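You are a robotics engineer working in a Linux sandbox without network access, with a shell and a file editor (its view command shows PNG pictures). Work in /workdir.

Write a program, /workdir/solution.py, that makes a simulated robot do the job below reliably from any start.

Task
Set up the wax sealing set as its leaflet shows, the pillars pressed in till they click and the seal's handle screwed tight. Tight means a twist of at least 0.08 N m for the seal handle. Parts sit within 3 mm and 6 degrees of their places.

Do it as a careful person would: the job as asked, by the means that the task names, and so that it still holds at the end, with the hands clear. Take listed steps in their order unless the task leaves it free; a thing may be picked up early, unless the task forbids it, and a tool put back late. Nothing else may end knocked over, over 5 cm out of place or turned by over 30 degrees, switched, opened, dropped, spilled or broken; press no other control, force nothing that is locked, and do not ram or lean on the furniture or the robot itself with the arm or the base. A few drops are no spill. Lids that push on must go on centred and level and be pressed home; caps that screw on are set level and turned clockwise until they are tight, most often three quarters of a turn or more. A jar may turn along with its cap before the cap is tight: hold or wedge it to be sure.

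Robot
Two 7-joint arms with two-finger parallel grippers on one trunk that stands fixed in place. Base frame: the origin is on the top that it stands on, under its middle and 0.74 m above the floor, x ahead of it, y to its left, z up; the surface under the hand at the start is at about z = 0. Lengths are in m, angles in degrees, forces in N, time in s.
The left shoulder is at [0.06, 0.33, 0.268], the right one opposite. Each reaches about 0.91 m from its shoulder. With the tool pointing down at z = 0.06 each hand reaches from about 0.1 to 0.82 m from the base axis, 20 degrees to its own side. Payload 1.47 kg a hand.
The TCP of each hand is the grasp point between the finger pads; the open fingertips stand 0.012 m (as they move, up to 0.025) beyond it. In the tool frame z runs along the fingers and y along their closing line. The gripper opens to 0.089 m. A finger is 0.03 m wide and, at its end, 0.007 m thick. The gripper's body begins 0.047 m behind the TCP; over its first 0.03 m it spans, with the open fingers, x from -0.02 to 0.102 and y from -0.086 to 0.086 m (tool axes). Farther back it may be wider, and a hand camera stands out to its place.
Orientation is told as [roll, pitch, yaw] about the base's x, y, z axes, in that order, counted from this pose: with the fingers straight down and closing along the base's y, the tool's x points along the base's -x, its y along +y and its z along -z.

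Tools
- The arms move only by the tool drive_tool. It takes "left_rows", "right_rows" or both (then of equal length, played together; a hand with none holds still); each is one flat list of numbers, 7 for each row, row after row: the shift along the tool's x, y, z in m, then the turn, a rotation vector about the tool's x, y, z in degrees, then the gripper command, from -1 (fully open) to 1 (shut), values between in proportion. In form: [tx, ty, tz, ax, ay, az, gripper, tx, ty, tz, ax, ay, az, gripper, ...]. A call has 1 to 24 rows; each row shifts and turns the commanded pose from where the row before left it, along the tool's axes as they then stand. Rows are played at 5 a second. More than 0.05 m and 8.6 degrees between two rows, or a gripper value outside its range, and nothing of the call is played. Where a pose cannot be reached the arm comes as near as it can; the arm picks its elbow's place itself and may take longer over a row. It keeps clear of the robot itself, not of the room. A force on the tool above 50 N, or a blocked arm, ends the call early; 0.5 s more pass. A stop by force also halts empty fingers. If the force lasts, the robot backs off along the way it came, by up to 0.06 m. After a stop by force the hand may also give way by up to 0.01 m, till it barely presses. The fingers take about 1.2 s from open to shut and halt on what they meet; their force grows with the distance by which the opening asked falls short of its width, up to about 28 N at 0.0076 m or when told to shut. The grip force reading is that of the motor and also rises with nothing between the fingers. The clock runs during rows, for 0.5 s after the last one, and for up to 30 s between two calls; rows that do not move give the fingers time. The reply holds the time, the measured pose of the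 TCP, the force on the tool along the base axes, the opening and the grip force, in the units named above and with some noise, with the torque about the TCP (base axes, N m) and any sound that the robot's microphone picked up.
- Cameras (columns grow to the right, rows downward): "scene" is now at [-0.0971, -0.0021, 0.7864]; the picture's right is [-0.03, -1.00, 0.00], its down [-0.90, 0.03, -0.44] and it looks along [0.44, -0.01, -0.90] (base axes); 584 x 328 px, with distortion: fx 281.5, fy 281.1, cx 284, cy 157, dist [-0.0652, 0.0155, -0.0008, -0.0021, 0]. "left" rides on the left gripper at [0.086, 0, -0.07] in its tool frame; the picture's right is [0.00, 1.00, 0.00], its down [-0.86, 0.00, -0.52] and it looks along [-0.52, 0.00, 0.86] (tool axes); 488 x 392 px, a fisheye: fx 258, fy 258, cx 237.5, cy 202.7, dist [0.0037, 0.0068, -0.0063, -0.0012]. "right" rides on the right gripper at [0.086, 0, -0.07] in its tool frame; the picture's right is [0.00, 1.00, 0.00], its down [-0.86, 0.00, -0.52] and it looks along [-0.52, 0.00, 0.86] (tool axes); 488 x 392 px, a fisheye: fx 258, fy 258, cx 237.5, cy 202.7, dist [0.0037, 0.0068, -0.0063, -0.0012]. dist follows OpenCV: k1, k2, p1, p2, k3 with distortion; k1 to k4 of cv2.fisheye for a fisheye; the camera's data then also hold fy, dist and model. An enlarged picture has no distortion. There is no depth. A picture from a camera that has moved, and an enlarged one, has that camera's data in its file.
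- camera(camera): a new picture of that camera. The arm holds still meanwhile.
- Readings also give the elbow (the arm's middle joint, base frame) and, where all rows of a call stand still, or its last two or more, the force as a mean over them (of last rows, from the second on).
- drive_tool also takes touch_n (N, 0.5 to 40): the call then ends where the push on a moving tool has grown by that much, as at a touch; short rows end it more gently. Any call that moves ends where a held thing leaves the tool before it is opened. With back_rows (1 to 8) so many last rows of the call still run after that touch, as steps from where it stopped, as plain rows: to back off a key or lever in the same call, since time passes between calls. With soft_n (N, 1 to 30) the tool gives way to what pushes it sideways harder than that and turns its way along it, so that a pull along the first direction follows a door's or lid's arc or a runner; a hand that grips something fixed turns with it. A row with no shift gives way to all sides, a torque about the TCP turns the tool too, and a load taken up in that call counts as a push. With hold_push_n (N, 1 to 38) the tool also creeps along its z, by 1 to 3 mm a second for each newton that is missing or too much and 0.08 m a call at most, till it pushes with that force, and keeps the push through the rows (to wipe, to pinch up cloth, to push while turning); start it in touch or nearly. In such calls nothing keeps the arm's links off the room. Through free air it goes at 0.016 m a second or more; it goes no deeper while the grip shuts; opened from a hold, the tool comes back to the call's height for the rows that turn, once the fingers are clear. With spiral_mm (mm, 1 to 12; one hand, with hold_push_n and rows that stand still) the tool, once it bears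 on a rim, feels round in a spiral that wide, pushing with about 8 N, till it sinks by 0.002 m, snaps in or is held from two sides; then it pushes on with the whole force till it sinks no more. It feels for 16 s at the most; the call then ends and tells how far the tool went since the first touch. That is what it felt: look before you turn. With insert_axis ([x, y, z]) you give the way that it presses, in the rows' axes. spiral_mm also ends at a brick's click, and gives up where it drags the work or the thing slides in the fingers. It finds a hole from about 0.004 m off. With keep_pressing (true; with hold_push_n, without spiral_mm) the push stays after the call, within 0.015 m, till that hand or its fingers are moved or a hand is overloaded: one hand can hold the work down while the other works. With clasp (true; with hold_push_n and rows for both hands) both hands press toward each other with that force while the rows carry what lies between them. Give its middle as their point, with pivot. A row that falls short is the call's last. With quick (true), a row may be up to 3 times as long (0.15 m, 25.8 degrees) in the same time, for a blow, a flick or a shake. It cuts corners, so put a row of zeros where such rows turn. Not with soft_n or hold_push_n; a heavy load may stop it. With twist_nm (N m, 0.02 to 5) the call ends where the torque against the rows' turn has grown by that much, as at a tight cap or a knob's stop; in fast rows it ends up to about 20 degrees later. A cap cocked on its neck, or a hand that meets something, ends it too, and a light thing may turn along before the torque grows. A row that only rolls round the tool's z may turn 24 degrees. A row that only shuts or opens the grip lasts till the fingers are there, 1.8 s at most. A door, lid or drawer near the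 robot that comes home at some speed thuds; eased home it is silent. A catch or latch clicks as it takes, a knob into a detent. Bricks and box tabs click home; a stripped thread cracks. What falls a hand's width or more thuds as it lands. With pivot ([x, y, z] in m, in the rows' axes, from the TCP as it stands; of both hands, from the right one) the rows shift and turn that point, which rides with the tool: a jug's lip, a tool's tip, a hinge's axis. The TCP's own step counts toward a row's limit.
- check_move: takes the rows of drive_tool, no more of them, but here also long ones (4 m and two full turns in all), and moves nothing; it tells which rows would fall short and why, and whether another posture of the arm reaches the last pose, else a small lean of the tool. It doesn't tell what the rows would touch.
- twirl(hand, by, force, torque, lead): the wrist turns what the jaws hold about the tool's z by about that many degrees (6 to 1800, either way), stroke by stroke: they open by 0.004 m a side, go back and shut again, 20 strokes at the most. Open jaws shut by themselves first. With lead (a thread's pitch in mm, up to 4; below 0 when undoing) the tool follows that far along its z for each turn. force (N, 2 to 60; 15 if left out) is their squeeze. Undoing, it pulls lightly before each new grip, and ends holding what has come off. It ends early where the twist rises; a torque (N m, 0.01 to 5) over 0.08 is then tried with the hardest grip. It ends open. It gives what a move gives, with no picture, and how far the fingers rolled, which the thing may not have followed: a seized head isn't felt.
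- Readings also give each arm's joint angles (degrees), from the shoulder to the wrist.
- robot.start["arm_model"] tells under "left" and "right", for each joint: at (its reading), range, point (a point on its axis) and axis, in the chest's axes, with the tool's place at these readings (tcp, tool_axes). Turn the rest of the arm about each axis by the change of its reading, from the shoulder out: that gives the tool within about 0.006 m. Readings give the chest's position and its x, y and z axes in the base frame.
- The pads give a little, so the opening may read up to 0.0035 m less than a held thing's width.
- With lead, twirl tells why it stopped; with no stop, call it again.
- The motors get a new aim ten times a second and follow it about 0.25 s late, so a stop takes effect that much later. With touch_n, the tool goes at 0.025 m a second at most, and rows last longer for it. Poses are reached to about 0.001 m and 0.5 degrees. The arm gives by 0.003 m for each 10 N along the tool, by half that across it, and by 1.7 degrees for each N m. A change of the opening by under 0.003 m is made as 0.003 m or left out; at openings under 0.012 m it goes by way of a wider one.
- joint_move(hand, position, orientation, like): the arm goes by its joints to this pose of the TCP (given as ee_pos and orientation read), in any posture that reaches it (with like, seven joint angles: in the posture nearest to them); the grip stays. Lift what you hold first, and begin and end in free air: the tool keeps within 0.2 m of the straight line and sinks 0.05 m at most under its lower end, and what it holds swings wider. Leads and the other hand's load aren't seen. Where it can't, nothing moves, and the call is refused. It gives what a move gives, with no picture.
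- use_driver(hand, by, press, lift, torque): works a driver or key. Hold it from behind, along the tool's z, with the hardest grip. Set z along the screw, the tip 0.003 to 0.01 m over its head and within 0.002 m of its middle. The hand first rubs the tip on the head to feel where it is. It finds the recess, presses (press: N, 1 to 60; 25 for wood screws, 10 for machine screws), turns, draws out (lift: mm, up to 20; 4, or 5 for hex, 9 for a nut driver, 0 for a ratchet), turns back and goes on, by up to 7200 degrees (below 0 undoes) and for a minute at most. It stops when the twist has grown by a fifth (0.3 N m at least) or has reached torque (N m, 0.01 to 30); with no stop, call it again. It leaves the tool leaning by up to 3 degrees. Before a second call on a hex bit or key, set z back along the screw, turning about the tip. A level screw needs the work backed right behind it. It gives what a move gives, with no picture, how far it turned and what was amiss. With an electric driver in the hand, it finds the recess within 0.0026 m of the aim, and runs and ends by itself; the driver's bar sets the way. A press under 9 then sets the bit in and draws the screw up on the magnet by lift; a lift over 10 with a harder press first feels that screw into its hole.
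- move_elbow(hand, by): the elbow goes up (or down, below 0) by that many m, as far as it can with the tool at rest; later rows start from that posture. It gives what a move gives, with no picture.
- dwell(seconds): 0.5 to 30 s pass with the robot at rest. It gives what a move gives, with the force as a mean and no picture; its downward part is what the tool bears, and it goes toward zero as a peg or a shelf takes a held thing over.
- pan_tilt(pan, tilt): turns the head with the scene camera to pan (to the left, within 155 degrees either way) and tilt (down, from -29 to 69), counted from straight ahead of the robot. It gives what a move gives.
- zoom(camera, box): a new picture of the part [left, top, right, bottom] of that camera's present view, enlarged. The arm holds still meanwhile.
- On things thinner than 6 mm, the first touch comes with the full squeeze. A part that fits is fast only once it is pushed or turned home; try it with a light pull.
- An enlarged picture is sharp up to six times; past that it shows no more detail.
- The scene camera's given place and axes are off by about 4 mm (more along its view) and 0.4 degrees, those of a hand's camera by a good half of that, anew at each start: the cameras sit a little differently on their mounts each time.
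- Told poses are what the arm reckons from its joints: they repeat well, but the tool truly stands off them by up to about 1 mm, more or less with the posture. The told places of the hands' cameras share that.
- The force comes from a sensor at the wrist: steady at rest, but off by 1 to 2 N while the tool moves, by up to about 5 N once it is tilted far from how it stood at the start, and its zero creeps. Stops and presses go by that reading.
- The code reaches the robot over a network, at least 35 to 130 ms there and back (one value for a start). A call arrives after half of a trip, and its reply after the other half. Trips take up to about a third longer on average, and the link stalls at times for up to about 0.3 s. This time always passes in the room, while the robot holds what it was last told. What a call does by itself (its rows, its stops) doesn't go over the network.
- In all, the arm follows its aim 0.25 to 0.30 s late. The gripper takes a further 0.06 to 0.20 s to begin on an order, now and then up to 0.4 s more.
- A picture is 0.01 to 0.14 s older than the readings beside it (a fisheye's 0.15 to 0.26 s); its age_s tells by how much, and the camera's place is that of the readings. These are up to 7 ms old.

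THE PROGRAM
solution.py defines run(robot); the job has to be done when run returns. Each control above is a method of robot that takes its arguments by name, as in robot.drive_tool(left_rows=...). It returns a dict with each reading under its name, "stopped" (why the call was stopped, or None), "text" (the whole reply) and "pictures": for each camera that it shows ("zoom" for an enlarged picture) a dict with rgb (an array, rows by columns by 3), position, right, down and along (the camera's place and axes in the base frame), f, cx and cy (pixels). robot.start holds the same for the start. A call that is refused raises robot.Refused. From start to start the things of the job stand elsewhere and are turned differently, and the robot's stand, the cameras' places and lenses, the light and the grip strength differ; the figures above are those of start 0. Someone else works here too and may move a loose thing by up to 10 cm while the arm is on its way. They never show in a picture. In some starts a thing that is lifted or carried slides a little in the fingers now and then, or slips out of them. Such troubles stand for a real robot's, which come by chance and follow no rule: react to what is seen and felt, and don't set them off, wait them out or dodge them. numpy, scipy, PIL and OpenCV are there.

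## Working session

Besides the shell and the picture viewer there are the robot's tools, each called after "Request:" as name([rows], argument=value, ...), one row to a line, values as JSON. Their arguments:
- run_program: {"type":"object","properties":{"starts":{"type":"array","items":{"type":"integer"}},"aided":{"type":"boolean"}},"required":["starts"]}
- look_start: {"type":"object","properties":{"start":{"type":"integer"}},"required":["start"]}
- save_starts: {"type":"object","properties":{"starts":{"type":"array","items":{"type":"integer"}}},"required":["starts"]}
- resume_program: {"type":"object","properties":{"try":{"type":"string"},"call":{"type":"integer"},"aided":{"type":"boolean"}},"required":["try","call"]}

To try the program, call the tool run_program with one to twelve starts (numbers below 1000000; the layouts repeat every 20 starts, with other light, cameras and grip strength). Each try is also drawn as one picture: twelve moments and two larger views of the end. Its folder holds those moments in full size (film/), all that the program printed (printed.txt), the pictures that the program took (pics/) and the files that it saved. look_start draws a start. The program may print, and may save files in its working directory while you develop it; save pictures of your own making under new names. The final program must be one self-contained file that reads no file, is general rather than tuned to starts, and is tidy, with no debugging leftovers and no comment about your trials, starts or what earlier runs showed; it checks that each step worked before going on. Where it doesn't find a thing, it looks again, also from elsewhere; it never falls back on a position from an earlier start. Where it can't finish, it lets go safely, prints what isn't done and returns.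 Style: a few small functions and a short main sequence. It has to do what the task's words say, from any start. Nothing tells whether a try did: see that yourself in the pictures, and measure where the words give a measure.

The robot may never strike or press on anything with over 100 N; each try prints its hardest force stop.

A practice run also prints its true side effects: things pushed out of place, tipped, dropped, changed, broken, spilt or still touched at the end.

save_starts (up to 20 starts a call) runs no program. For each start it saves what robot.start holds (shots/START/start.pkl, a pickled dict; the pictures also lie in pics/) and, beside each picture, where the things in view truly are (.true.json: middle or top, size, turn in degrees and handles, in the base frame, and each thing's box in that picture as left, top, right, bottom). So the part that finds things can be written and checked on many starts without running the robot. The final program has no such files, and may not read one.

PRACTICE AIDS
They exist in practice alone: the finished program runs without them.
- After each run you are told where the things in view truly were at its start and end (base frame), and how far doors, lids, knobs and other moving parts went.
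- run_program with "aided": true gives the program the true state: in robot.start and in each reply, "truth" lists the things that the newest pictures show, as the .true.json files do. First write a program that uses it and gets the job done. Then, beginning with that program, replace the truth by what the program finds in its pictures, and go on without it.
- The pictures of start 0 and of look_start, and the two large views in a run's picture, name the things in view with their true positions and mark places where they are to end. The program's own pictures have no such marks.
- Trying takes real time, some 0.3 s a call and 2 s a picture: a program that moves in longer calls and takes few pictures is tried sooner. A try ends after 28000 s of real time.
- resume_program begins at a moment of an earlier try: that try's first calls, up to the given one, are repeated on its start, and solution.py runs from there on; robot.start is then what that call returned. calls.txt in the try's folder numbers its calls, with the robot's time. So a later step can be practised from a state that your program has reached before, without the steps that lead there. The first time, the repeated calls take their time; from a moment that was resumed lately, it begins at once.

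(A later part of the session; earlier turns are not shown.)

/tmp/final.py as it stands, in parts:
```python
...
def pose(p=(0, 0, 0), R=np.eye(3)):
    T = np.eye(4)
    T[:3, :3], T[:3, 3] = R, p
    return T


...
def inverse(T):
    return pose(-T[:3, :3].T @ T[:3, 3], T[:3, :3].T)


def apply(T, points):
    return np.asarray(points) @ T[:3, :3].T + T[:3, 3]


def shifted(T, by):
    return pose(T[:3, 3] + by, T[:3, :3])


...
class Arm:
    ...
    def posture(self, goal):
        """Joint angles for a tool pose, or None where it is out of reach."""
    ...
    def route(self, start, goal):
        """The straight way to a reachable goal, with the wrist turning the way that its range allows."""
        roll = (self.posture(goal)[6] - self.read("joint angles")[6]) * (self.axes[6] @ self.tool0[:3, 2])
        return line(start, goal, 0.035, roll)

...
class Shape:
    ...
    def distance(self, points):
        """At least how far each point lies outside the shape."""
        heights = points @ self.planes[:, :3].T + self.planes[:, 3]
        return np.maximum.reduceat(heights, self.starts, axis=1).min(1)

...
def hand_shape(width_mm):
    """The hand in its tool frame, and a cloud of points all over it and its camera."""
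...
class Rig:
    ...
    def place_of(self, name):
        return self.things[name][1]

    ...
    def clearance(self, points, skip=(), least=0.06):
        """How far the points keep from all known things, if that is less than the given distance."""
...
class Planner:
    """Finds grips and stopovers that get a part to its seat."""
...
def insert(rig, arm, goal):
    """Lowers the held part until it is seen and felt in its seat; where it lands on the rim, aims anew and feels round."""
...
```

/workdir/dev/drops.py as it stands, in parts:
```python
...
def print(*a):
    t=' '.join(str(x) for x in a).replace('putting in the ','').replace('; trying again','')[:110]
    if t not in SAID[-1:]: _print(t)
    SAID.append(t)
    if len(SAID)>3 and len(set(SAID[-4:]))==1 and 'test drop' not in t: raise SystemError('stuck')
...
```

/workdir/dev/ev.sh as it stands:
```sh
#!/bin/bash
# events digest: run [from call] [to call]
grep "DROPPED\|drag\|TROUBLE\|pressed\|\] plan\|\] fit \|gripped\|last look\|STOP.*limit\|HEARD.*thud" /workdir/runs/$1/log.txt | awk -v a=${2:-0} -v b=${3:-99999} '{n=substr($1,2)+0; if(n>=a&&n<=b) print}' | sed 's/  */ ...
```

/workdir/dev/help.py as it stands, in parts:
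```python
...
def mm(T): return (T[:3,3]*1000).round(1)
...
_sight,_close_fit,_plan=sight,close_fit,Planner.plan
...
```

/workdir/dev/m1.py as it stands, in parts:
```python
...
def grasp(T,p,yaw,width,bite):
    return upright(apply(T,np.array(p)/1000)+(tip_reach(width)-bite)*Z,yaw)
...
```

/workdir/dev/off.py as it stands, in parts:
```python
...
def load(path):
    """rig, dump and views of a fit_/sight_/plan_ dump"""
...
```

Request:
run_program(starts=[46,43,49,50,51,52,53,54])

```text
start 46: the program ran to its end; ended at 1677 s after 896 calls; force stops 0; side effects: none; picture: runs/051_start46/film.png
truly, at the start (base frame, m): slate foot middle [0.272, -0.008, 0.018], turned 90.0 degrees; tea light middle [0.244, 0.158, 0.016], turned -90.0 degrees; stove plate middle [0.243, 0.252, 0.02], turned -90.0 degrees; melting spoon middle [0.352, -0.182, 0.026], turned -161.0 degrees; seal die middle [0.33, -0.286, 0.02], turned 57.0 degrees; brass pillar middle [0.343, 0.289, 0.046], turned -90.0 degrees; brass pillar middle [0.343, 0.244, 0.046], turned -90.0 degrees; brass pillar middle [0.343, 0.199, 0.046], turned -90.0 degrees; brass pillar middle [0.344, 0.154, 0.046], turned -90.0 degrees; seal handle middle [0.2, -0.207, 0.019], turned 177.0 degrees; sealing leaflet middle [0.548, -0.042, 0.133], turned -94.0 degrees; sealing project board middle [0.284, 0.018, 0.012], turned -90.0 degrees
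truly, at the end (base frame, m): slate foot middle [0.272, -0.007, 0.018], turned 90.0 degrees; tea light middle [0.273, -0.041, 0.031], turned -178.0 degrees; stove plate middle [0.272, -0.042, 0.08], turned 90.0 degrees; melting spoon middle [0.271, -0.082, 0.083], turned -90.0 degrees; seal die middle [0.272, 0.05, 0.036], turned 2.0 degrees; brass pillar middle [0.291, -0.009, 0.052], turned -60.0 degrees; brass pillar middle [0.292, -0.073, 0.052], turned -87.0 degrees; brass pillar middle [0.253, -0.01, 0.052], turned 3.0 degrees; brass pillar middle [0.254, -0.074, 0.052], turned -115.0 degrees; seal handle middle [0.272, 0.05, 0.071], turned 95.0 degrees; painting cloth middle [0.311, 0.507, 0.02], its own corners [[0.293, 0.504, 0.001], [0.252, 0.426, 0.007], [0.356, 0.477, 0.001], [0.405, 0.613, 0.018]], 29% lying open
putting in the pillar 2: the left hand was stopped: stopped in row 5 (left hand): the held thing left the tool; the commanded pose is now the measured one; trying again
putting in the pillar 4: the left hand was stopped: stopped in row 4 (left hand): the held thing left the tool; the commanded pose is now the measured one; trying again
putting in the pillar 4: pillar 4 does not click with this end down; trying again
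The set stands as its leaflet shows.

start 43: the program ran to its end; ended at 1291 s after 656 calls; force stops 0; side effects: none; picture: runs/051_start43/film.png
truly, at the start (base frame, m): slate foot middle [0.271, -0.022, 0.018], turned -92.0 degrees; tea light middle [0.274, 0.302, 0.012], turned -178.0 degrees; stove plate middle [0.204, 0.21, 0.02], turned -90.0 degrees; melting spoon middle [0.336, -0.219, 0.015], turned 72.0 degrees; seal die middle [0.133, -0.134, 0.02], turned -143.0 degrees; brass pillar middle [0.304, 0.246, 0.046], turned -90.0 degrees; brass pillar middle [0.304, 0.201, 0.046], turned -90.0 degrees; brass pillar middle [0.304, 0.156, 0.046], turned -90.0 degrees; brass pillar middle [0.304, 0.111, 0.046], turned -90.0 degrees; seal handle middle [0.202, -0.16, 0.019], turned 124.0 degrees; sealing leaflet middle [0.503, -0.109, 0.133], turned -87.0 degrees; sealing project board middle [0.244, -0.024, 0.012], turned -90.0 degrees; painting cloth middle [0.261, 0.457, 0.02], its own corners [[0.243, 0.454, 0.001], [0.202, 0.376, 0.007], [0.306, 0.427, 0.001], [0.356, 0.563, 0.018]], 29% lying open
truly, at the end (base frame, m): slate foot middle [0.271, -0.022, 0.018], turned -92.0 degrees; tea light middle [0.272, 0.012, 0.031], turned -117.0 degrees; stove plate middle [0.272, 0.012, 0.08], turned -92.0 degrees; melting spoon middle [0.272, 0.053, 0.083], turned 89.0 degrees; seal die middle [0.27, -0.08, 0.036], turned 0.0 degrees; brass pillar middle [0.252, -0.019, 0.052], turned -98.0 degrees; brass pillar middle [0.292, 0.043, 0.052], turned 50.0 degrees; brass pillar middle [0.254, 0.044, 0.052], turned -78.0 degrees; brass pillar middle [0.29, -0.021, 0.052], turned 103.0 degrees; seal handle middle [0.27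, -0.08, 0.071], turned 61.0 degrees; painting cloth middle [0.261, 0.457, 0.02], its own corners [[0.243, 0.454, 0.001], [0.202, 0.376, 0.007], [0.306, 0.427, 0.001], [0.356, 0.563, 0.018]], 29% lying open; sealing leaflet middle [0.503, -0.109, 0.133], turned -87.0 degrees
The set stands as its leaflet shows.

start 49: the program ran to its end; ended at 1229 s after 657 calls; force stops 0; side effects: none; picture: runs/051_start49/film.png
truly, at the start (base frame, m): slate foot middle [0.297, -0.146, 0.018], turned 67.0 degrees; tea light middle [0.108, -0.172, 0.012], turned 127.0 degrees; stove plate middle [0.204, 0.11, 0.02], turned -90.0 degrees; melting spoon middle [0.372, -0.319, 0.009], turned -93.0 degrees; seal die middle [0.202, -0.318, 0.02], turned 99.0 degrees; brass pillar middle [0.304, 0.146, 0.046], turned -90.0 degrees; brass pillar middle [0.304, 0.101, 0.046], turned -90.0 degrees; brass pillar middle [0.304, 0.056, 0.046], turned -90.0 degrees; brass pillar middle [0.304, 0.011, 0.046], turned -90.0 degrees; seal handle middle [0.236, -0.476, 0.011], turned 141.0 degrees; sealing leaflet middle [0.519, -0.089, 0.133], turned -91.0 degrees; sealing project board middle [0.244, -0.124, 0.012], turned -90.0 degrees; painting cloth middle [0.261, 0.357, 0.02], its own corners [[0.243, 0.354, 0.001], [0.202, 0.276, 0.007], [0.306, 0.327, 0.001], [0.355, 0.463, 0.018]], 29% lying open
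truly, at the end (base frame, m): slate foot middle [0.297, -0.146, 0.018], turned 67.0 degrees; tea light middle [0.284, -0.177, 0.031], turned 45.0 degrees; stove plate middle [0.284, -0.177, 0.08], turned -113.0 degrees; melting spoon middle [0.269, -0.213, 0.083], turned -113.0 degrees; seal die middle [0.32, -0.093, 0.036], turned 158.0 degrees; brass pillar middle [0.314, -0.155, 0.052], turned -78.0 degrees; brass pillar middle [0.279, -0.14, 0.052], turned -86.0 degrees; brass pillar middle [0.289, -0.214, 0.052], turned -91.0 degrees; brass pillar middle [0.254, -0.199, 0.052], turned 160.0 degrees; seal handle middle [0.32, -0.093, 0.071], turned 120.0 degrees; painting cloth middle [0.261, 0.357, 0.02], its own corners [[0.243, 0.354, 0.001], [0.202, 0.276, 0.007], [0.306, 0.327, 0.001], [0.355, 0.463, 0.018]], 29% lying open; address label middle [0.237, 0.582, 0.075], turned -90.0 degrees; label feeder middle [0.275, 0.582, 0.038], turned -90.0 degrees; sealing leaflet middle [0.519, -0.089, 0.133], turned -91.0 degrees
The set stands as its leaflet shows.

start 50: the program ran to its end; ended at 999 s after 526 calls; force stops 0; side effects: none; picture: runs/051_start50/film.png
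truly, at the start (base frame, m): slate foot middle [0.326, -0.04, 0.018], turned -88.0 degrees; tea light middle [0.404, 0.286, 0.013], turned -140.0 degrees; stove plate middle [0.3, 0.193, 0.02], turned -88.0 degrees; melting spoon middle [0.453, 0.015, 0.015], turned 81.0 degrees; seal die middle [0.254, -0.187, 0.02], turned -113.0 degrees; brass pillar middle [0.399, 0.232, 0.046], turned -88.0 degrees; brass pillar middle [0.4, 0.187, 0.046], turned -88.0 degrees; brass pillar middle [0.401, 0.142, 0.046], turned -88.0 degrees; brass pillar middle [0.402, 0.097, 0.046], turned -88.0 degrees; seal handle middle [0.304, -0.214, 0.019], turned -147.0 degrees; sealing leaflet middle [0.609, 0.023, 0.133], turned -87.0 degrees; sealing project board middle [0.346, -0.039, 0.012], turned -88.0 degrees; painting cloth middle [0.361, 0.457, 0.02], its own corners [[0.343, 0.454, 0.001], [0.302, 0.376, 0.007], [0.406, 0.427, 0.001], [0.455, 0.563, 0.018]], 29% lying open
truly, at the end (base frame, m): slate foot middle [0.326, -0.04, 0.018], turned -89.0 degrees; tea light middle [0.325, -0.006, 0.031], turned -44.0 degrees; stove plate middle [0.325, -0.006, 0.08], turned -89.0 degrees; melting spoon middle [0.323, 0.034, 0.083], turned 92.0 degrees; seal die middle [0.327, -0.098, 0.036], turned 3.0 degrees; brass pillar middle [0.307, -0.038, 0.052], turned -87.0 degrees; brass pillar middle [0.305, 0.025, 0.052], turned -80.0 degrees; brass pillar middle [0.343, 0.026, 0.052], turned 33.0 degrees; brass pillar middle [0.345, -0.038, 0.052], turned 99.0 degrees; seal handle middle [0.327, -0.098, 0.071], turned -28.0 degrees; painting cloth middle [0.361, 0.457, 0.02], its own corners [[0.343, 0.454, 0.001], [0.302, 0.376, 0.007], [0.406, 0.427, 0.001], [0.455, 0.563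, 0.018]], 29% lying open
The set stands as its leaflet shows.

start 51: the program ran to its end; ended at 1128 s after 606 calls; force stops 0; side effects: none; picture: runs/051_start51/film.png
truly, at the start (base frame, m): slate foot middle [0.255, -0.12, 0.018], turned 143.0 degrees; tea light middle [0.211, 0.049, 0.016], turned -91.0 degrees; stove plate middle [0.212, 0.143, 0.02], turned -91.0 degrees; melting spoon middle [0.306, -0.292, 0.023], turned -91.0 degrees; seal die middle [0.194, -0.389, 0.02], turned -158.0 degrees; brass pillar middle [0.313, 0.177, 0.046], turned -91.0 degrees; brass pillar middle [0.312, 0.132, 0.046], turned -91.0 degrees; brass pillar middle [0.312, 0.087, 0.046], turned -91.0 degrees; brass pillar middle [0.311, 0.042, 0.046], turned -91.0 degrees; seal handle middle [0.196, -0.297, 0.019], turned 134.0 degrees; sealing leaflet middle [0.505, -0.11, 0.133], turned -91.0 degrees; sealing project board middle [0.249, -0.092, 0.012], turned -91.0 degrees; painting cloth middle [0.261, 0.407, 0.02], its own corners [[0.243, 0.404, 0.001], [0.202, 0.326, 0.007], [0.306, 0.377, 0.001], [0.355, 0.513, 0.018]], 29% lying open
truly, at the end (base frame, m): slate foot middle [0.255, -0.12, 0.018], turned 143.0 degrees; tea light middle [0.282, -0.141, 0.031], turned -34.0 degrees; stove plate middle [0.282, -0.141, 0.08], turned 143.0 degrees; melting spoon middle [0.313, -0.166, 0.083], turned -38.0 degrees; seal die middle [0.209, -0.085, 0.036], turned -126.0 degrees; brass pillar middle [0.296, -0.175, 0.052], turned -97.0 degrees; brass pillar middle [0.268, -0.106, 0.052], turned -95.0 degrees; brass pillar middle [0.245, -0.136, 0.052], turned 75.0 degrees; brass pillar middle [0.319, -0.145, 0.052], turned -101.0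 degrees; seal handle middle [0.209, -0.085, 0.071], turned -132.0 degrees; painting cloth middle [0.261, 0.407, 0.02], its own corners [[0.243, 0.404, 0.001], [0.202, 0.326, 0.007], [0.306, 0.377, 0.001], [0.355, 0.513, 0.018]], 29% lying open; sealing leaflet middle [0.505, -0.11, 0.133], turned -91.0 degrees
The set stands as its leaflet shows.

start 52: the program ran to its end; ended at 1501 s after 732 calls; force stops 0; side effects: none; picture: runs/051_start52/film.png
truly, at the start (base frame, m): slate foot middle [0.252, -0.095, 0.018], turned -36.0 degrees; tea light middle [0.402, 0.226, 0.008], turned 85.0 degrees; stove plate middle [0.204, 0.16, 0.02], turned -90.0 degrees; melting spoon middle [0.304, -0.274, 0.023], turned -90.0 degrees; seal die middle [0.238, -0.395, 0.016], turned -161.0 degrees; brass pillar middle [0.304, 0.196, 0.046], turned -90.0 degrees; brass pillar middle [0.304, 0.151, 0.046], turned -90.0 degrees; brass pillar middle [0.304, 0.106, 0.046], turned -90.0 degrees; brass pillar middle [0.304, 0.061, 0.046], turned -90.0 degrees; seal handle middle [0.168, -0.253, 0.019], turned -117.0 degrees; sealing leaflet middle [0.498, -0.062, 0.133], turned -88.0 degrees; sealing project board middle [0.244, -0.074, 0.012], turned -90.0 degrees; painting cloth middle [0.261, 0.407, 0.02], its own corners [[0.243, 0.404, 0.001], [0.202, 0.326, 0.007], [0.306, 0.377, 0.001], [0.355, 0.513, 0.018]], 29% lying open
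truly, at the end (base frame, m): slate foot middle [0.252, -0.095, 0.018], turned -36.0 degrees; tea light middle [0.225, -0.075, 0.031], turned -15.0 degrees; stove plate middle [0.225, -0.075, 0.08], turned 144.0 degrees; melting spoon middle [0.193, -0.052, 0.083], turned 144.0 degrees; seal die middle [0.238, -0.395, 0.016], turned -161.0 degrees; brass pillar middle [0.21, -0.041, 0.052], turned 54.0 degrees; brass pillar middle [0.239, -0.109, 0.052], turned 167.0 degrees; brass pillar middle [0.262, -0.078, 0.052], turned 86.0 degrees; brass pillar middle [0.188, -0.071, 0.052], turned 98.0 degrees; seal handle middle [0.168, -0.253, 0.019], turned -117.0 degrees; painting cloth middle [0.261, 0.407, 0.02], its own corners [[0.243, 0.404, 0.001], [0.202, 0.326, 0.007], [0.306, 0.377, 0.001], [0.355, 0.513, 0.018]], 29% lying open; address label middle [0.237, 0.632, 0.075], turned -90.0 degrees
putting in the die: no free way for the right hand to [ 0.249 -0.431  0.064]; trying again
putting in the die: no hand gets over the die; trying again
putting in the die: no free way for the right hand to [ 0.249 -0.431  0.063]; trying again
putting in the die: no hand gets over the die; trying again
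putting in the die: no free way for the right hand to [ 0.25  -0.431  0.063]; trying again
putting in the die: no hand gets over the die; trying again
putting in the die: no free way for the right hand to [ 0.249 -0.431  0.063]; trying again
putting in the die: no hand gets over the die; trying again
putting in the die: no free way for the right hand to [ 0.249 -0.431  0.063]; trying again
putting in the die: no hand gets over the die; trying again
putting in the die: no free way for the right hand to [ 0.25  -0.431  0.063]; trying again
putting in the die: no hand gets over the die; trying again
putting in the die: no free way for the right hand to [ 0.249 -0.432  0.062]; trying again
putting in the die: no hand gets over the die; trying again
putting in the die: no free way for the right hand to [ 0.25  -0.432  0.062]; trying again
putting in the die: no hand gets over the die; trying again
Gave up: putting in the die did not work out. Not done: die, handle

start 53: the program ran to its end; ended at 1179 s after 615 calls; force stops 0; side effects: none; picture: runs/051_start53/film.png
truly, at the start (base frame, m): slate foot middle [0.276, 0.06, 0.018], turned 172.0 degrees; tea light middle [0.2, -0.066, 0.016], turned -45.0 degrees; stove plate middle [0.204, 0.31, 0.02], turned -90.0 degrees; melting spoon middle [0.304, -0.124, 0.023], turned -90.0 degrees; seal die middle [0.175, -0.204, 0.02], turned 54.0 degrees; brass pillar middle [0.304, 0.346, 0.046], turned -90.0 degrees; brass pillar middle [0.304, 0.301, 0.046], turned -90.0 degrees; brass pillar middle [0.304, 0.256, 0.046], turned -90.0 degrees; brass pillar middle [0.304, 0.211, 0.046], turned -90.0 degrees; seal handle middle [0.148, 0.039, 0.019], turned -24.0 degrees; sealing leaflet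 middle [0.495, 0.095, 0.133], turned -93.0 degrees; painting cloth middle [0.261, 0.557, 0.02], its own corners [[0.243, 0.554, 0.001], [0.202, 0.476, 0.007], [0.306, 0.527, 0.001], [0.356, 0.663, 0.018]], 29% lying open; sealing project board middle [0.244, 0.076, 0.012], turned -90.0 degrees; address label middle [0.237, 0.782, 0.075], turned -90.0 degrees; label feeder middle [0.275, 0.782, 0.038], turned -90.0 degrees
truly, at the end (base frame, m): slate foot middle [0.276, 0.06, 0.018], turned 172.0 degrees; tea light middle [0.309, 0.055, 0.031], turned 53.0 degrees; stove plate middle [0.31, 0.055, 0.08], turned -8.0 degrees; melting spoon middle [0.349, 0.05, 0.083], turned -8.0 degrees; seal die middle [0.219, 0.067, 0.036], turned -6.0 degrees; brass pillar middle [0.344, 0.069, 0.052], turned -79.0 degrees; brass pillar middle [0.275, 0.04, 0.052], turned -77.0 degrees; brass pillar middle [0.339, 0.032, 0.052], turned -82.0 degrees; brass pillar middle [0.281, 0.078, 0.052], turned -91.0 degrees; seal handle middle [0.219, 0.067, 0.071], turned -87.0 degrees; sealing leaflet middle [0.495, 0.095, 0.133], turned -93.0 degrees; painting cloth middle [0.261, 0.557, 0.02], its own corners [[0.243, 0.554, 0.001], [0.202, 0.476, 0.007], [0.306, 0.527, 0.001], [0.356, 0.663, 0.018]], 29% lying open
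The set stands as its leaflet shows.

start 54: the program ran to its end; ended at 1039 s after 562 calls; force stops 0; side effects: none; picture: runs/051_start54/film.png
truly, at the start (base frame, m): slate foot middle [0.274, -0.124, 0.018], turned -90.0 degrees; tea light middle [0.254, 0.016, 0.016], turned -90.0 degrees; stove plate middle [0.254, 0.11, 0.02], turned -90.0 degrees; melting spoon middle [0.377, -0.151, 0.015], turned 73.0 degrees; seal die middle [0.193, -0.165, 0.02], turned 55.0 degrees; brass pillar middle [0.354, 0.146, 0.046], turned -90.0 degrees; brass pillar middle [0.354, 0.101, 0.046], turned -90.0 degrees; brass pillar middle [0.354, 0.056, 0.046], turned -90.0 degrees; brass pillar middle [0.354, 0.011, 0.046], turned -90.0 degrees; seal handle middle [0.339, -0.377, 0.019], turned 40.0 degrees; sealing leaflet middle [0.534, -0.174, 0.133], turned -92.0 degrees; sealing project board middle [0.294, -0.124, 0.012], turned -90.0 degrees; painting cloth middle [0.311, 0.357, 0.02], its own corners [[0.293, 0.354, 0.001], [0.252, 0.276, 0.007], [0.356, 0.327, 0.001], [0.405, 0.463, 0.018]], 29% lying open
truly, at the end (base frame, m): slate foot middle [0.274, -0.124, 0.018], turned -90.0 degrees; tea light middle [0.275, -0.09, 0.031], turned -94.0 degrees; stove plate middle [0.274, -0.09, 0.08], turned 90.0 degrees; melting spoon middle [0.274, -0.05, 0.083], turned 90.0 degrees; seal die middle [0.274, -0.182, 0.036], turned 92.0 degrees; brass pillar middle [0.255, -0.122, 0.052], turned 97.0 degrees; brass pillar middle [0.293, -0.122, 0.052], turned -83.0 degrees; brass pillar middle [0.255, -0.058, 0.052], turned -88.0 degrees; brass pillar middle [0.293, -0.058, 0.052], turned 95.0 degrees; seal handle middle [0.274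, -0.182, 0.071], turned -155.0 degrees; sealing leaflet middle [0.534, -0.174, 0.133], turned -92.0 degrees; painting cloth middle [0.311, 0.357, 0.02], its own corners [[0.293, 0.354, 0.001], [0.252, 0.276, 0.007], [0.356, 0.327, 0.001], [0.405, 0.463, 0.018]], 29% lying open; address label middle [0.287, 0.582, 0.075], turned -90.0 degrees; label feeder middle [0.325, 0.582, 0.038], turned -90.0 degrees
The set stands as its leaflet shows.
```

```bash
cd /workdir; dev/ev.sh 051_start52 | awk '/fit die/{f=1} f' | head -12; python3 - <<'E'
import sys; sys.path.insert(0,'/workdir/dev')
from off import *
np.set_printoptions(suppress=True,linewidth=200,precision=3)
fs=sorted(glob.glob('/workdir/runs/051_start52/plan_*.pkl'),key=lambda f:int(f.split('_')[-1][:-4]))
f=[f for f in fs if pickle.load(open(f,'rb'))['part']=='die'][0]
g,D,vs,part=load(f); m=S._plan(Planner(g,part)); a=m.arm
goal=g.place_of('die')@m.grasp@pose(-0.04*Z); start=a.tool; cloud=hand_shape(round(1000*(m.width+m.gap))).cloud
print(f,mm(start),mm(goal),goal[:3,2],a.side)
for h in np.arange(0.064,0.36,0.03):
    up,over=(shifted(T,max(0,h-T[2,3])*Z) for T in (start,goal)); q=a.posture(over)
    if q is None: print(round(h,3),'no posture'); continue
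    path=[up]+a.route(up,over); c=[(g.clearance(apply(T,cloud),(),0.03),0.013+min(0.012,*(np.hypot(*(T-e)[:2,3])/4 for e in (start,goal)))) for T in path]
    i=int(np.argmin([x-y for x,y in c])); T=path[i]
    print(round(h,3),q[3].round(),i,len(path),np.round(c[i],4),min(g.things,key=lambda n:g.things[n][0].distance(apply(inverse(g.things[n][1])@T,cloud)).min()))
E
```

```text
[449] fit die [234.6 -388.5 8.3] 42.6 0.62
[449] plan right True [0.5 -0. 31.8] [-11.8 0. 179.6] 0.024 0.018 [298.2 -128.9 24.1]
[450] TROUBLE die no free way for the right hand to [0.249 -0.431 0.064]
[458] fit slate foot [251.1 -94.5 8.4] 0.0 0.83
[467] fit die [234.5 -388. 7.6] 44.6 0.59
[467] TROUBLE die no hand gets over the die
[476] fit slate foot [251.2 -94.7 8.3] 0.0 0.84
[484] fit die [234.4 -387.8 8.4] 43.7 0.64
[484] plan right True [0.5 -0. 31.8] [-11.8 0. 179.6] 0.024 0.018 [298. -128.9 24.1]
[485] TROUBLE die no free way for the right hand to [0.249 -0.431 0.063]
[496] fit slate foot [251.2 -94.8 8.7] 0.0 0.85
[504] fit die [234.6 -387.7 8.9] 43.3 0.6
/workdir/runs/051_start52/plan_449.pkl [ 287.6 -454.5  117.7] [ 248.6 -431.2   64. ] [-0.178  0.547 -0.818] right
0.064 154.0 11 12 [0.012 0.013] wall
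0.094 153.0 11 12 [0.012 0.013] wall
0.124 151.0 11 12 [0.012 0.013] wall
0.154 149.0 11 12 [0.012 0.013] wall
0.184 146.0 11 12 [0.012 0.013] wall
0.214 143.0 11 12 [0.012 0.013] wall
0.244 139.0 11 12 [0.012 0.013] wall
0.274 135.0 11 12 [0.012 0.013] wall
0.304 131.0 11 12 [0.012 0.013] wall
0.334 126.0 11 12 [0.012 0.013] wall
```

```bash
cd /workdir && cat src/e_rig.py
```

```text
# ---------------------------------------------------------------- the robot in its room

LENS = pose((0.086, 0, -0.07), np.column_stack([Y, unit(np.array([-0.854, 0, -0.52])), unit(np.array([-0.52, 0, 0.854]))]))


def around(point, radius):
    return point + np.vstack([lathe((1000 * radius, 0), sides=8), np.outer([-0.5, 0.5], radius * Z)])


class Rig:
    """The robot, and what it knows of the things around it."""

    def __init__(self, robot):
        self.robot, self.last = robot, robot.start
        self.arms = [Arm(self, "left"), Arm(self, "right")]
        self.head = camera_pose(robot.start["pictures"]["scene"])
        self.mounts = {name: np.eye(4) for name in ("scene", "left", "right")}
        self.tints = {name: np.ones(3) for name in self.mounts}
        self.things = {"table": (TABLE, pose()), "trunk": (TRUNK, pose())}
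        self.placed = set()       # the parts that are done
        self.fast = False         # whether the part in work has clicked in or is screwed tight
        self.doubted = False      # whether the slate may have moved
        self.aim = None           # the arm that moved last, and where to
        self.shunned = []         # such aims as ended in trouble
        self.missed = []          # the widths of grips that took no hold

    def call(self, name, **options):
        try:
            reply = getattr(self.robot, name)(**options)
        except self.robot.Refused as refusal:
            raise Trouble(f"{name} was refused: {refusal}") from refusal
        if "left_ee_pos" in reply:
            self.last = reply
        self.fast |= bool(re.search(r"^heard: .*(snap|click)", reply["text"], re.M))
        return reply

    def place_of(self, name):
        return self.things[name][1]

    def other(self, arm):
        return self.arms[arm is self.arms[0]]

    def clearance(self, points, skip=(), least=0.06):
        """How far the points keep from all known things, if that is less than the given distance."""
        for name, (shape, T) in self.things.items():
            if name not in skip and least > -0.003:
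                near = points[points[:, 2] < (shape.corners @ T[2, :3]).max() + T[2, 3] + max(least, 0)]
                near = (near - T[:3, 3]) @ T[:3, :3]
                near = near[(np.abs(near - shape.middle) < shape.half + max(least, 0)).all(1)]
                least = min(least, shape.distance(near).min()) if len(near) else least
        return least

    def room(self, hand, T, skip):
        """How far a hand at this pose keeps from all known things, thin ones included, up to 2 mm.
        The spoon in its seat tips easily and gets a wider berth."""
        least = self.clearance(apply(T, hand.cloud), skip, 0.002)
        for name, (shape, at) in self.things.items():
            if name not in skip and least > -0.003 and shape.radius < 0.06:
                berth = 0.008 * (shape is SPOON and LADLE in self.placed)
                least = min(least, hand.distance(apply(inverse(T) @ at, shape.corners[::4])).min() - berth)
        return least

    def reaches(self, arm, T):
        """Whether the arm gets to this pose with ease, its hand and wrist well off both shoulders."""
        hand = apply(T, np.vstack([-0.22 * Z, hand_shape(50).cloud[::7]]))
        own, other = (np.hypot(*(hand - each.points[0]).T[:2]) for each in (arm, self.other(arm)))
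        if hand[0, 0] < 0.17 or own[0] < 0.22 or other[0] < 0.2 or own.min() < 0.085 or other.min() < 0.12:
            return False
        if any(arm is who and np.abs((T - bad)[:2] * (1, 1, 1, 5)).max() < 0.3 for who, bad in self.shunned):
            return False
        q = arm.posture(T)
        return q is not None and arm.slack(q) > 5 and abs(q[6]) < 155

    def travel(self, arm, goal):
        """Up, across and down to the goal, no higher than the things on the way ask for; wider of them in mid-flight."""
        cloud, start, self.aim = arm.shape.cloud, arm.tool, (arm, goal)
        if arm.load:
            cloud = np.vstack([cloud, apply(arm.load[1], arm.load[0].shape.points[::5])])

        def clear(T, by=0.008):
            return apply(T, cloud)[:, 2].min() > by + 0.03 and self.clearance(apply(T, cloud), (), 0.03) > by

        def margin(T):
            return 0.013 + min(0.012, *(np.hypot(*(T - end)[:2, 3]) / 4 for end in (start, goal)))

        for height in np.arange(min(start[2, 3], goal[2, 3]), 0.5, 0.015):
            up, over = (shifted(T, max(0, height - T[2, 3]) * Z) for T in (start, goal))
            if arm.posture(over) is not None and all(clear(T, margin(T)) for T in [up] + arm.route(up, over)):
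                break
        else:
            raise Trouble(f"no free way for the {arm.side} hand to {goal[:3, 3].round(3)}")
        arm.slide(up, within=0.003)
        arm.sweep(over, clear)
        arm.slide(goal, step=0.015)

    def park(self, arm):
        home = upright((0.42, 0.38 * arm.sign, 0.40), 180)
        if np.linalg.norm(arm.tool[:3, 3] - home[:3, 3]) > 0.02:
            self.travel(arm, home)
        if not arm.load:
            arm.jaws(OPEN)

    def screens(self, subject):
        """What may hide a thing from a camera."""
        things = {name: thing for name, thing in self.things.items() if name not in ("table", "board")}
        things.update({arm.load[0].name: (arm.load[0].shape, arm.tool @ arm.load[1]) for arm in self.arms if arm.load})
        return [thing for name, thing in things.items() if name != subject]

    def limbs(self):
        return [(arm.shape, arm.tool) for arm in self.arms] + [(arm.links, pose()) for arm in self.arms]

    def picture(self, camera, points, subject=None):
        """An enlarged picture that holds the points."""
        lens = self.robot.start["pictures"][camera]
        local = apply(inverse(self.head if camera == "scene" else self.arms[camera == "right"].tool @ LENS), points)
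        off = np.linalg.norm(local[:, :2], axis=1, keepdims=True) + 1e-9
        spread = off / local[:, 2:] if camera == "scene" else np.arctan2(off, local[:, 2:])
        size = np.array(lens["rgb"].shape[1::-1])
        pixels = np.clip(lens["f"] * local[:, :2] / off * spread + [lens["cx"], lens["cy"]], 0, size)
        middle, half = (pixels.max(0) + pixels.min(0)) / 2, np.maximum(np.ptp(pixels, axis=0) / 2, 36)
        corners = np.clip(np.r_[middle - half, middle + half], 0, np.tile(size, 2))
        picture = self.call("zoom", camera=camera, box=[int(v) for v in corners])["pictures"]["zoom"]
        return View(picture, self.mounts[camera], self.tints[camera], self.screens(subject) + self.limbs())

    def anchor(self, view, name):
        """Sets a view's camera right by how it sees a known thing; tells how well it does."""
        (shape, T), screens, view.screens = self.things[name], view.screens, self.screens(name) + self.limbs()
        score, view.screens = fit(shape, [view], T, FIXED, 0.006, mount_doubt=MOUNT)[1], screens
        return score

    def viewpoint(self, arms, target, radius, subject, earlier, twist):
        """A handy place from which a hand's camera sees the target, from a side unlike the earlier ones
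        and with the hand turned from them by at least the twist."""
        options, steps, hand, screens = [], (0, -0.06, 0.06, -0.12, 0.12), hand_shape(89), self.screens(subject)
        for (rank, arm), yaw in product(enumerate(arms), range(0, 360, 30)):
            R = upright(target, yaw)[:3, :3]
            effort = 0.6 * rank + 0.1 * np.linalg.norm(rotvec(arm.tool[:3, :3].T @ R))
            options += [(effort + 4 * np.hypot(x, y) + 6 * z, pose(target + (x, y, 0.09 + 0.6 * radius + z), R), arm)
                        for x, y, z in product(steps + (0.18,), steps, (0, 0.05, 0.1))]
        options.sort(key=lambda option: option[0])
        for (unseen, apart), (_, T, arm) in product(((0, 30), (0.3, 30), (1, 30), (1, 12)), options):
            eye, along = (T @ LENS)[:3, 3], (T @ LENS)[:3, 2]
            if (angle(target - eye, along) < 28 and angle(target - eye, -Z) < 42
                    and all(angle(target - eye, target - view.told[:3, 3]) > apart and angle(T[:3, 1], view.told[:3, 0]) >= twist
                            for view in earlier)
                    and not hidden(around(target, 0.7 * radius), eye, [(hand, T)]).any()
                    and hidden(around(target + 0.005 * Z, 0.1 * radius), eye, screens).mean() <= unseen
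                    and self.clearance(apply(T, hand.cloud)) > 0.02 and self.reaches(arm, T)):
                return arm, T
        raise Trouble(f"no place to look at {target.round(3)} from")

    def look(self, arms, target, radius, subject, count, earlier=(), twist=0):
        """So many more views of a spot, from several sides, by the first of the arms that can."""
        views = list(earlier)
        for _ in range(count):
            arm, T = self.viewpoint(arms, target, radius, subject, views[-2:], twist)
            self.park(self.other(arm))
            self.travel(arm, T)
            arm.jaws(OPEN)
            views.append(self.picture(arm.side, around(target, radius), subject))
            arms = sorted(arms, key=lambda each: each is not arm)
        return views

    def by_ease(self, point):
        """The arms, first the one to which the point is handier; one that is out already goes before."""
        return sorted(self.arms, key=lambda arm: arm.strain(point) + 0.05 * (arm.tool[2, 3] > 0.38))

    def survey(self):
        """Views of the whole top: two from the head, and one from each parked hand of what its shoulder hides."""
        for arm in self.arms:
            self.park(arm)
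        return ([self.picture("scene", box((70, 480), ys, (10,))) for ys in ((-480, 20), (-60, 460))]
                + [self.picture(arm.side, box((100, 480), (140 * arm.sign, 580 * arm.sign), (10,))) for arm in self.arms])
```

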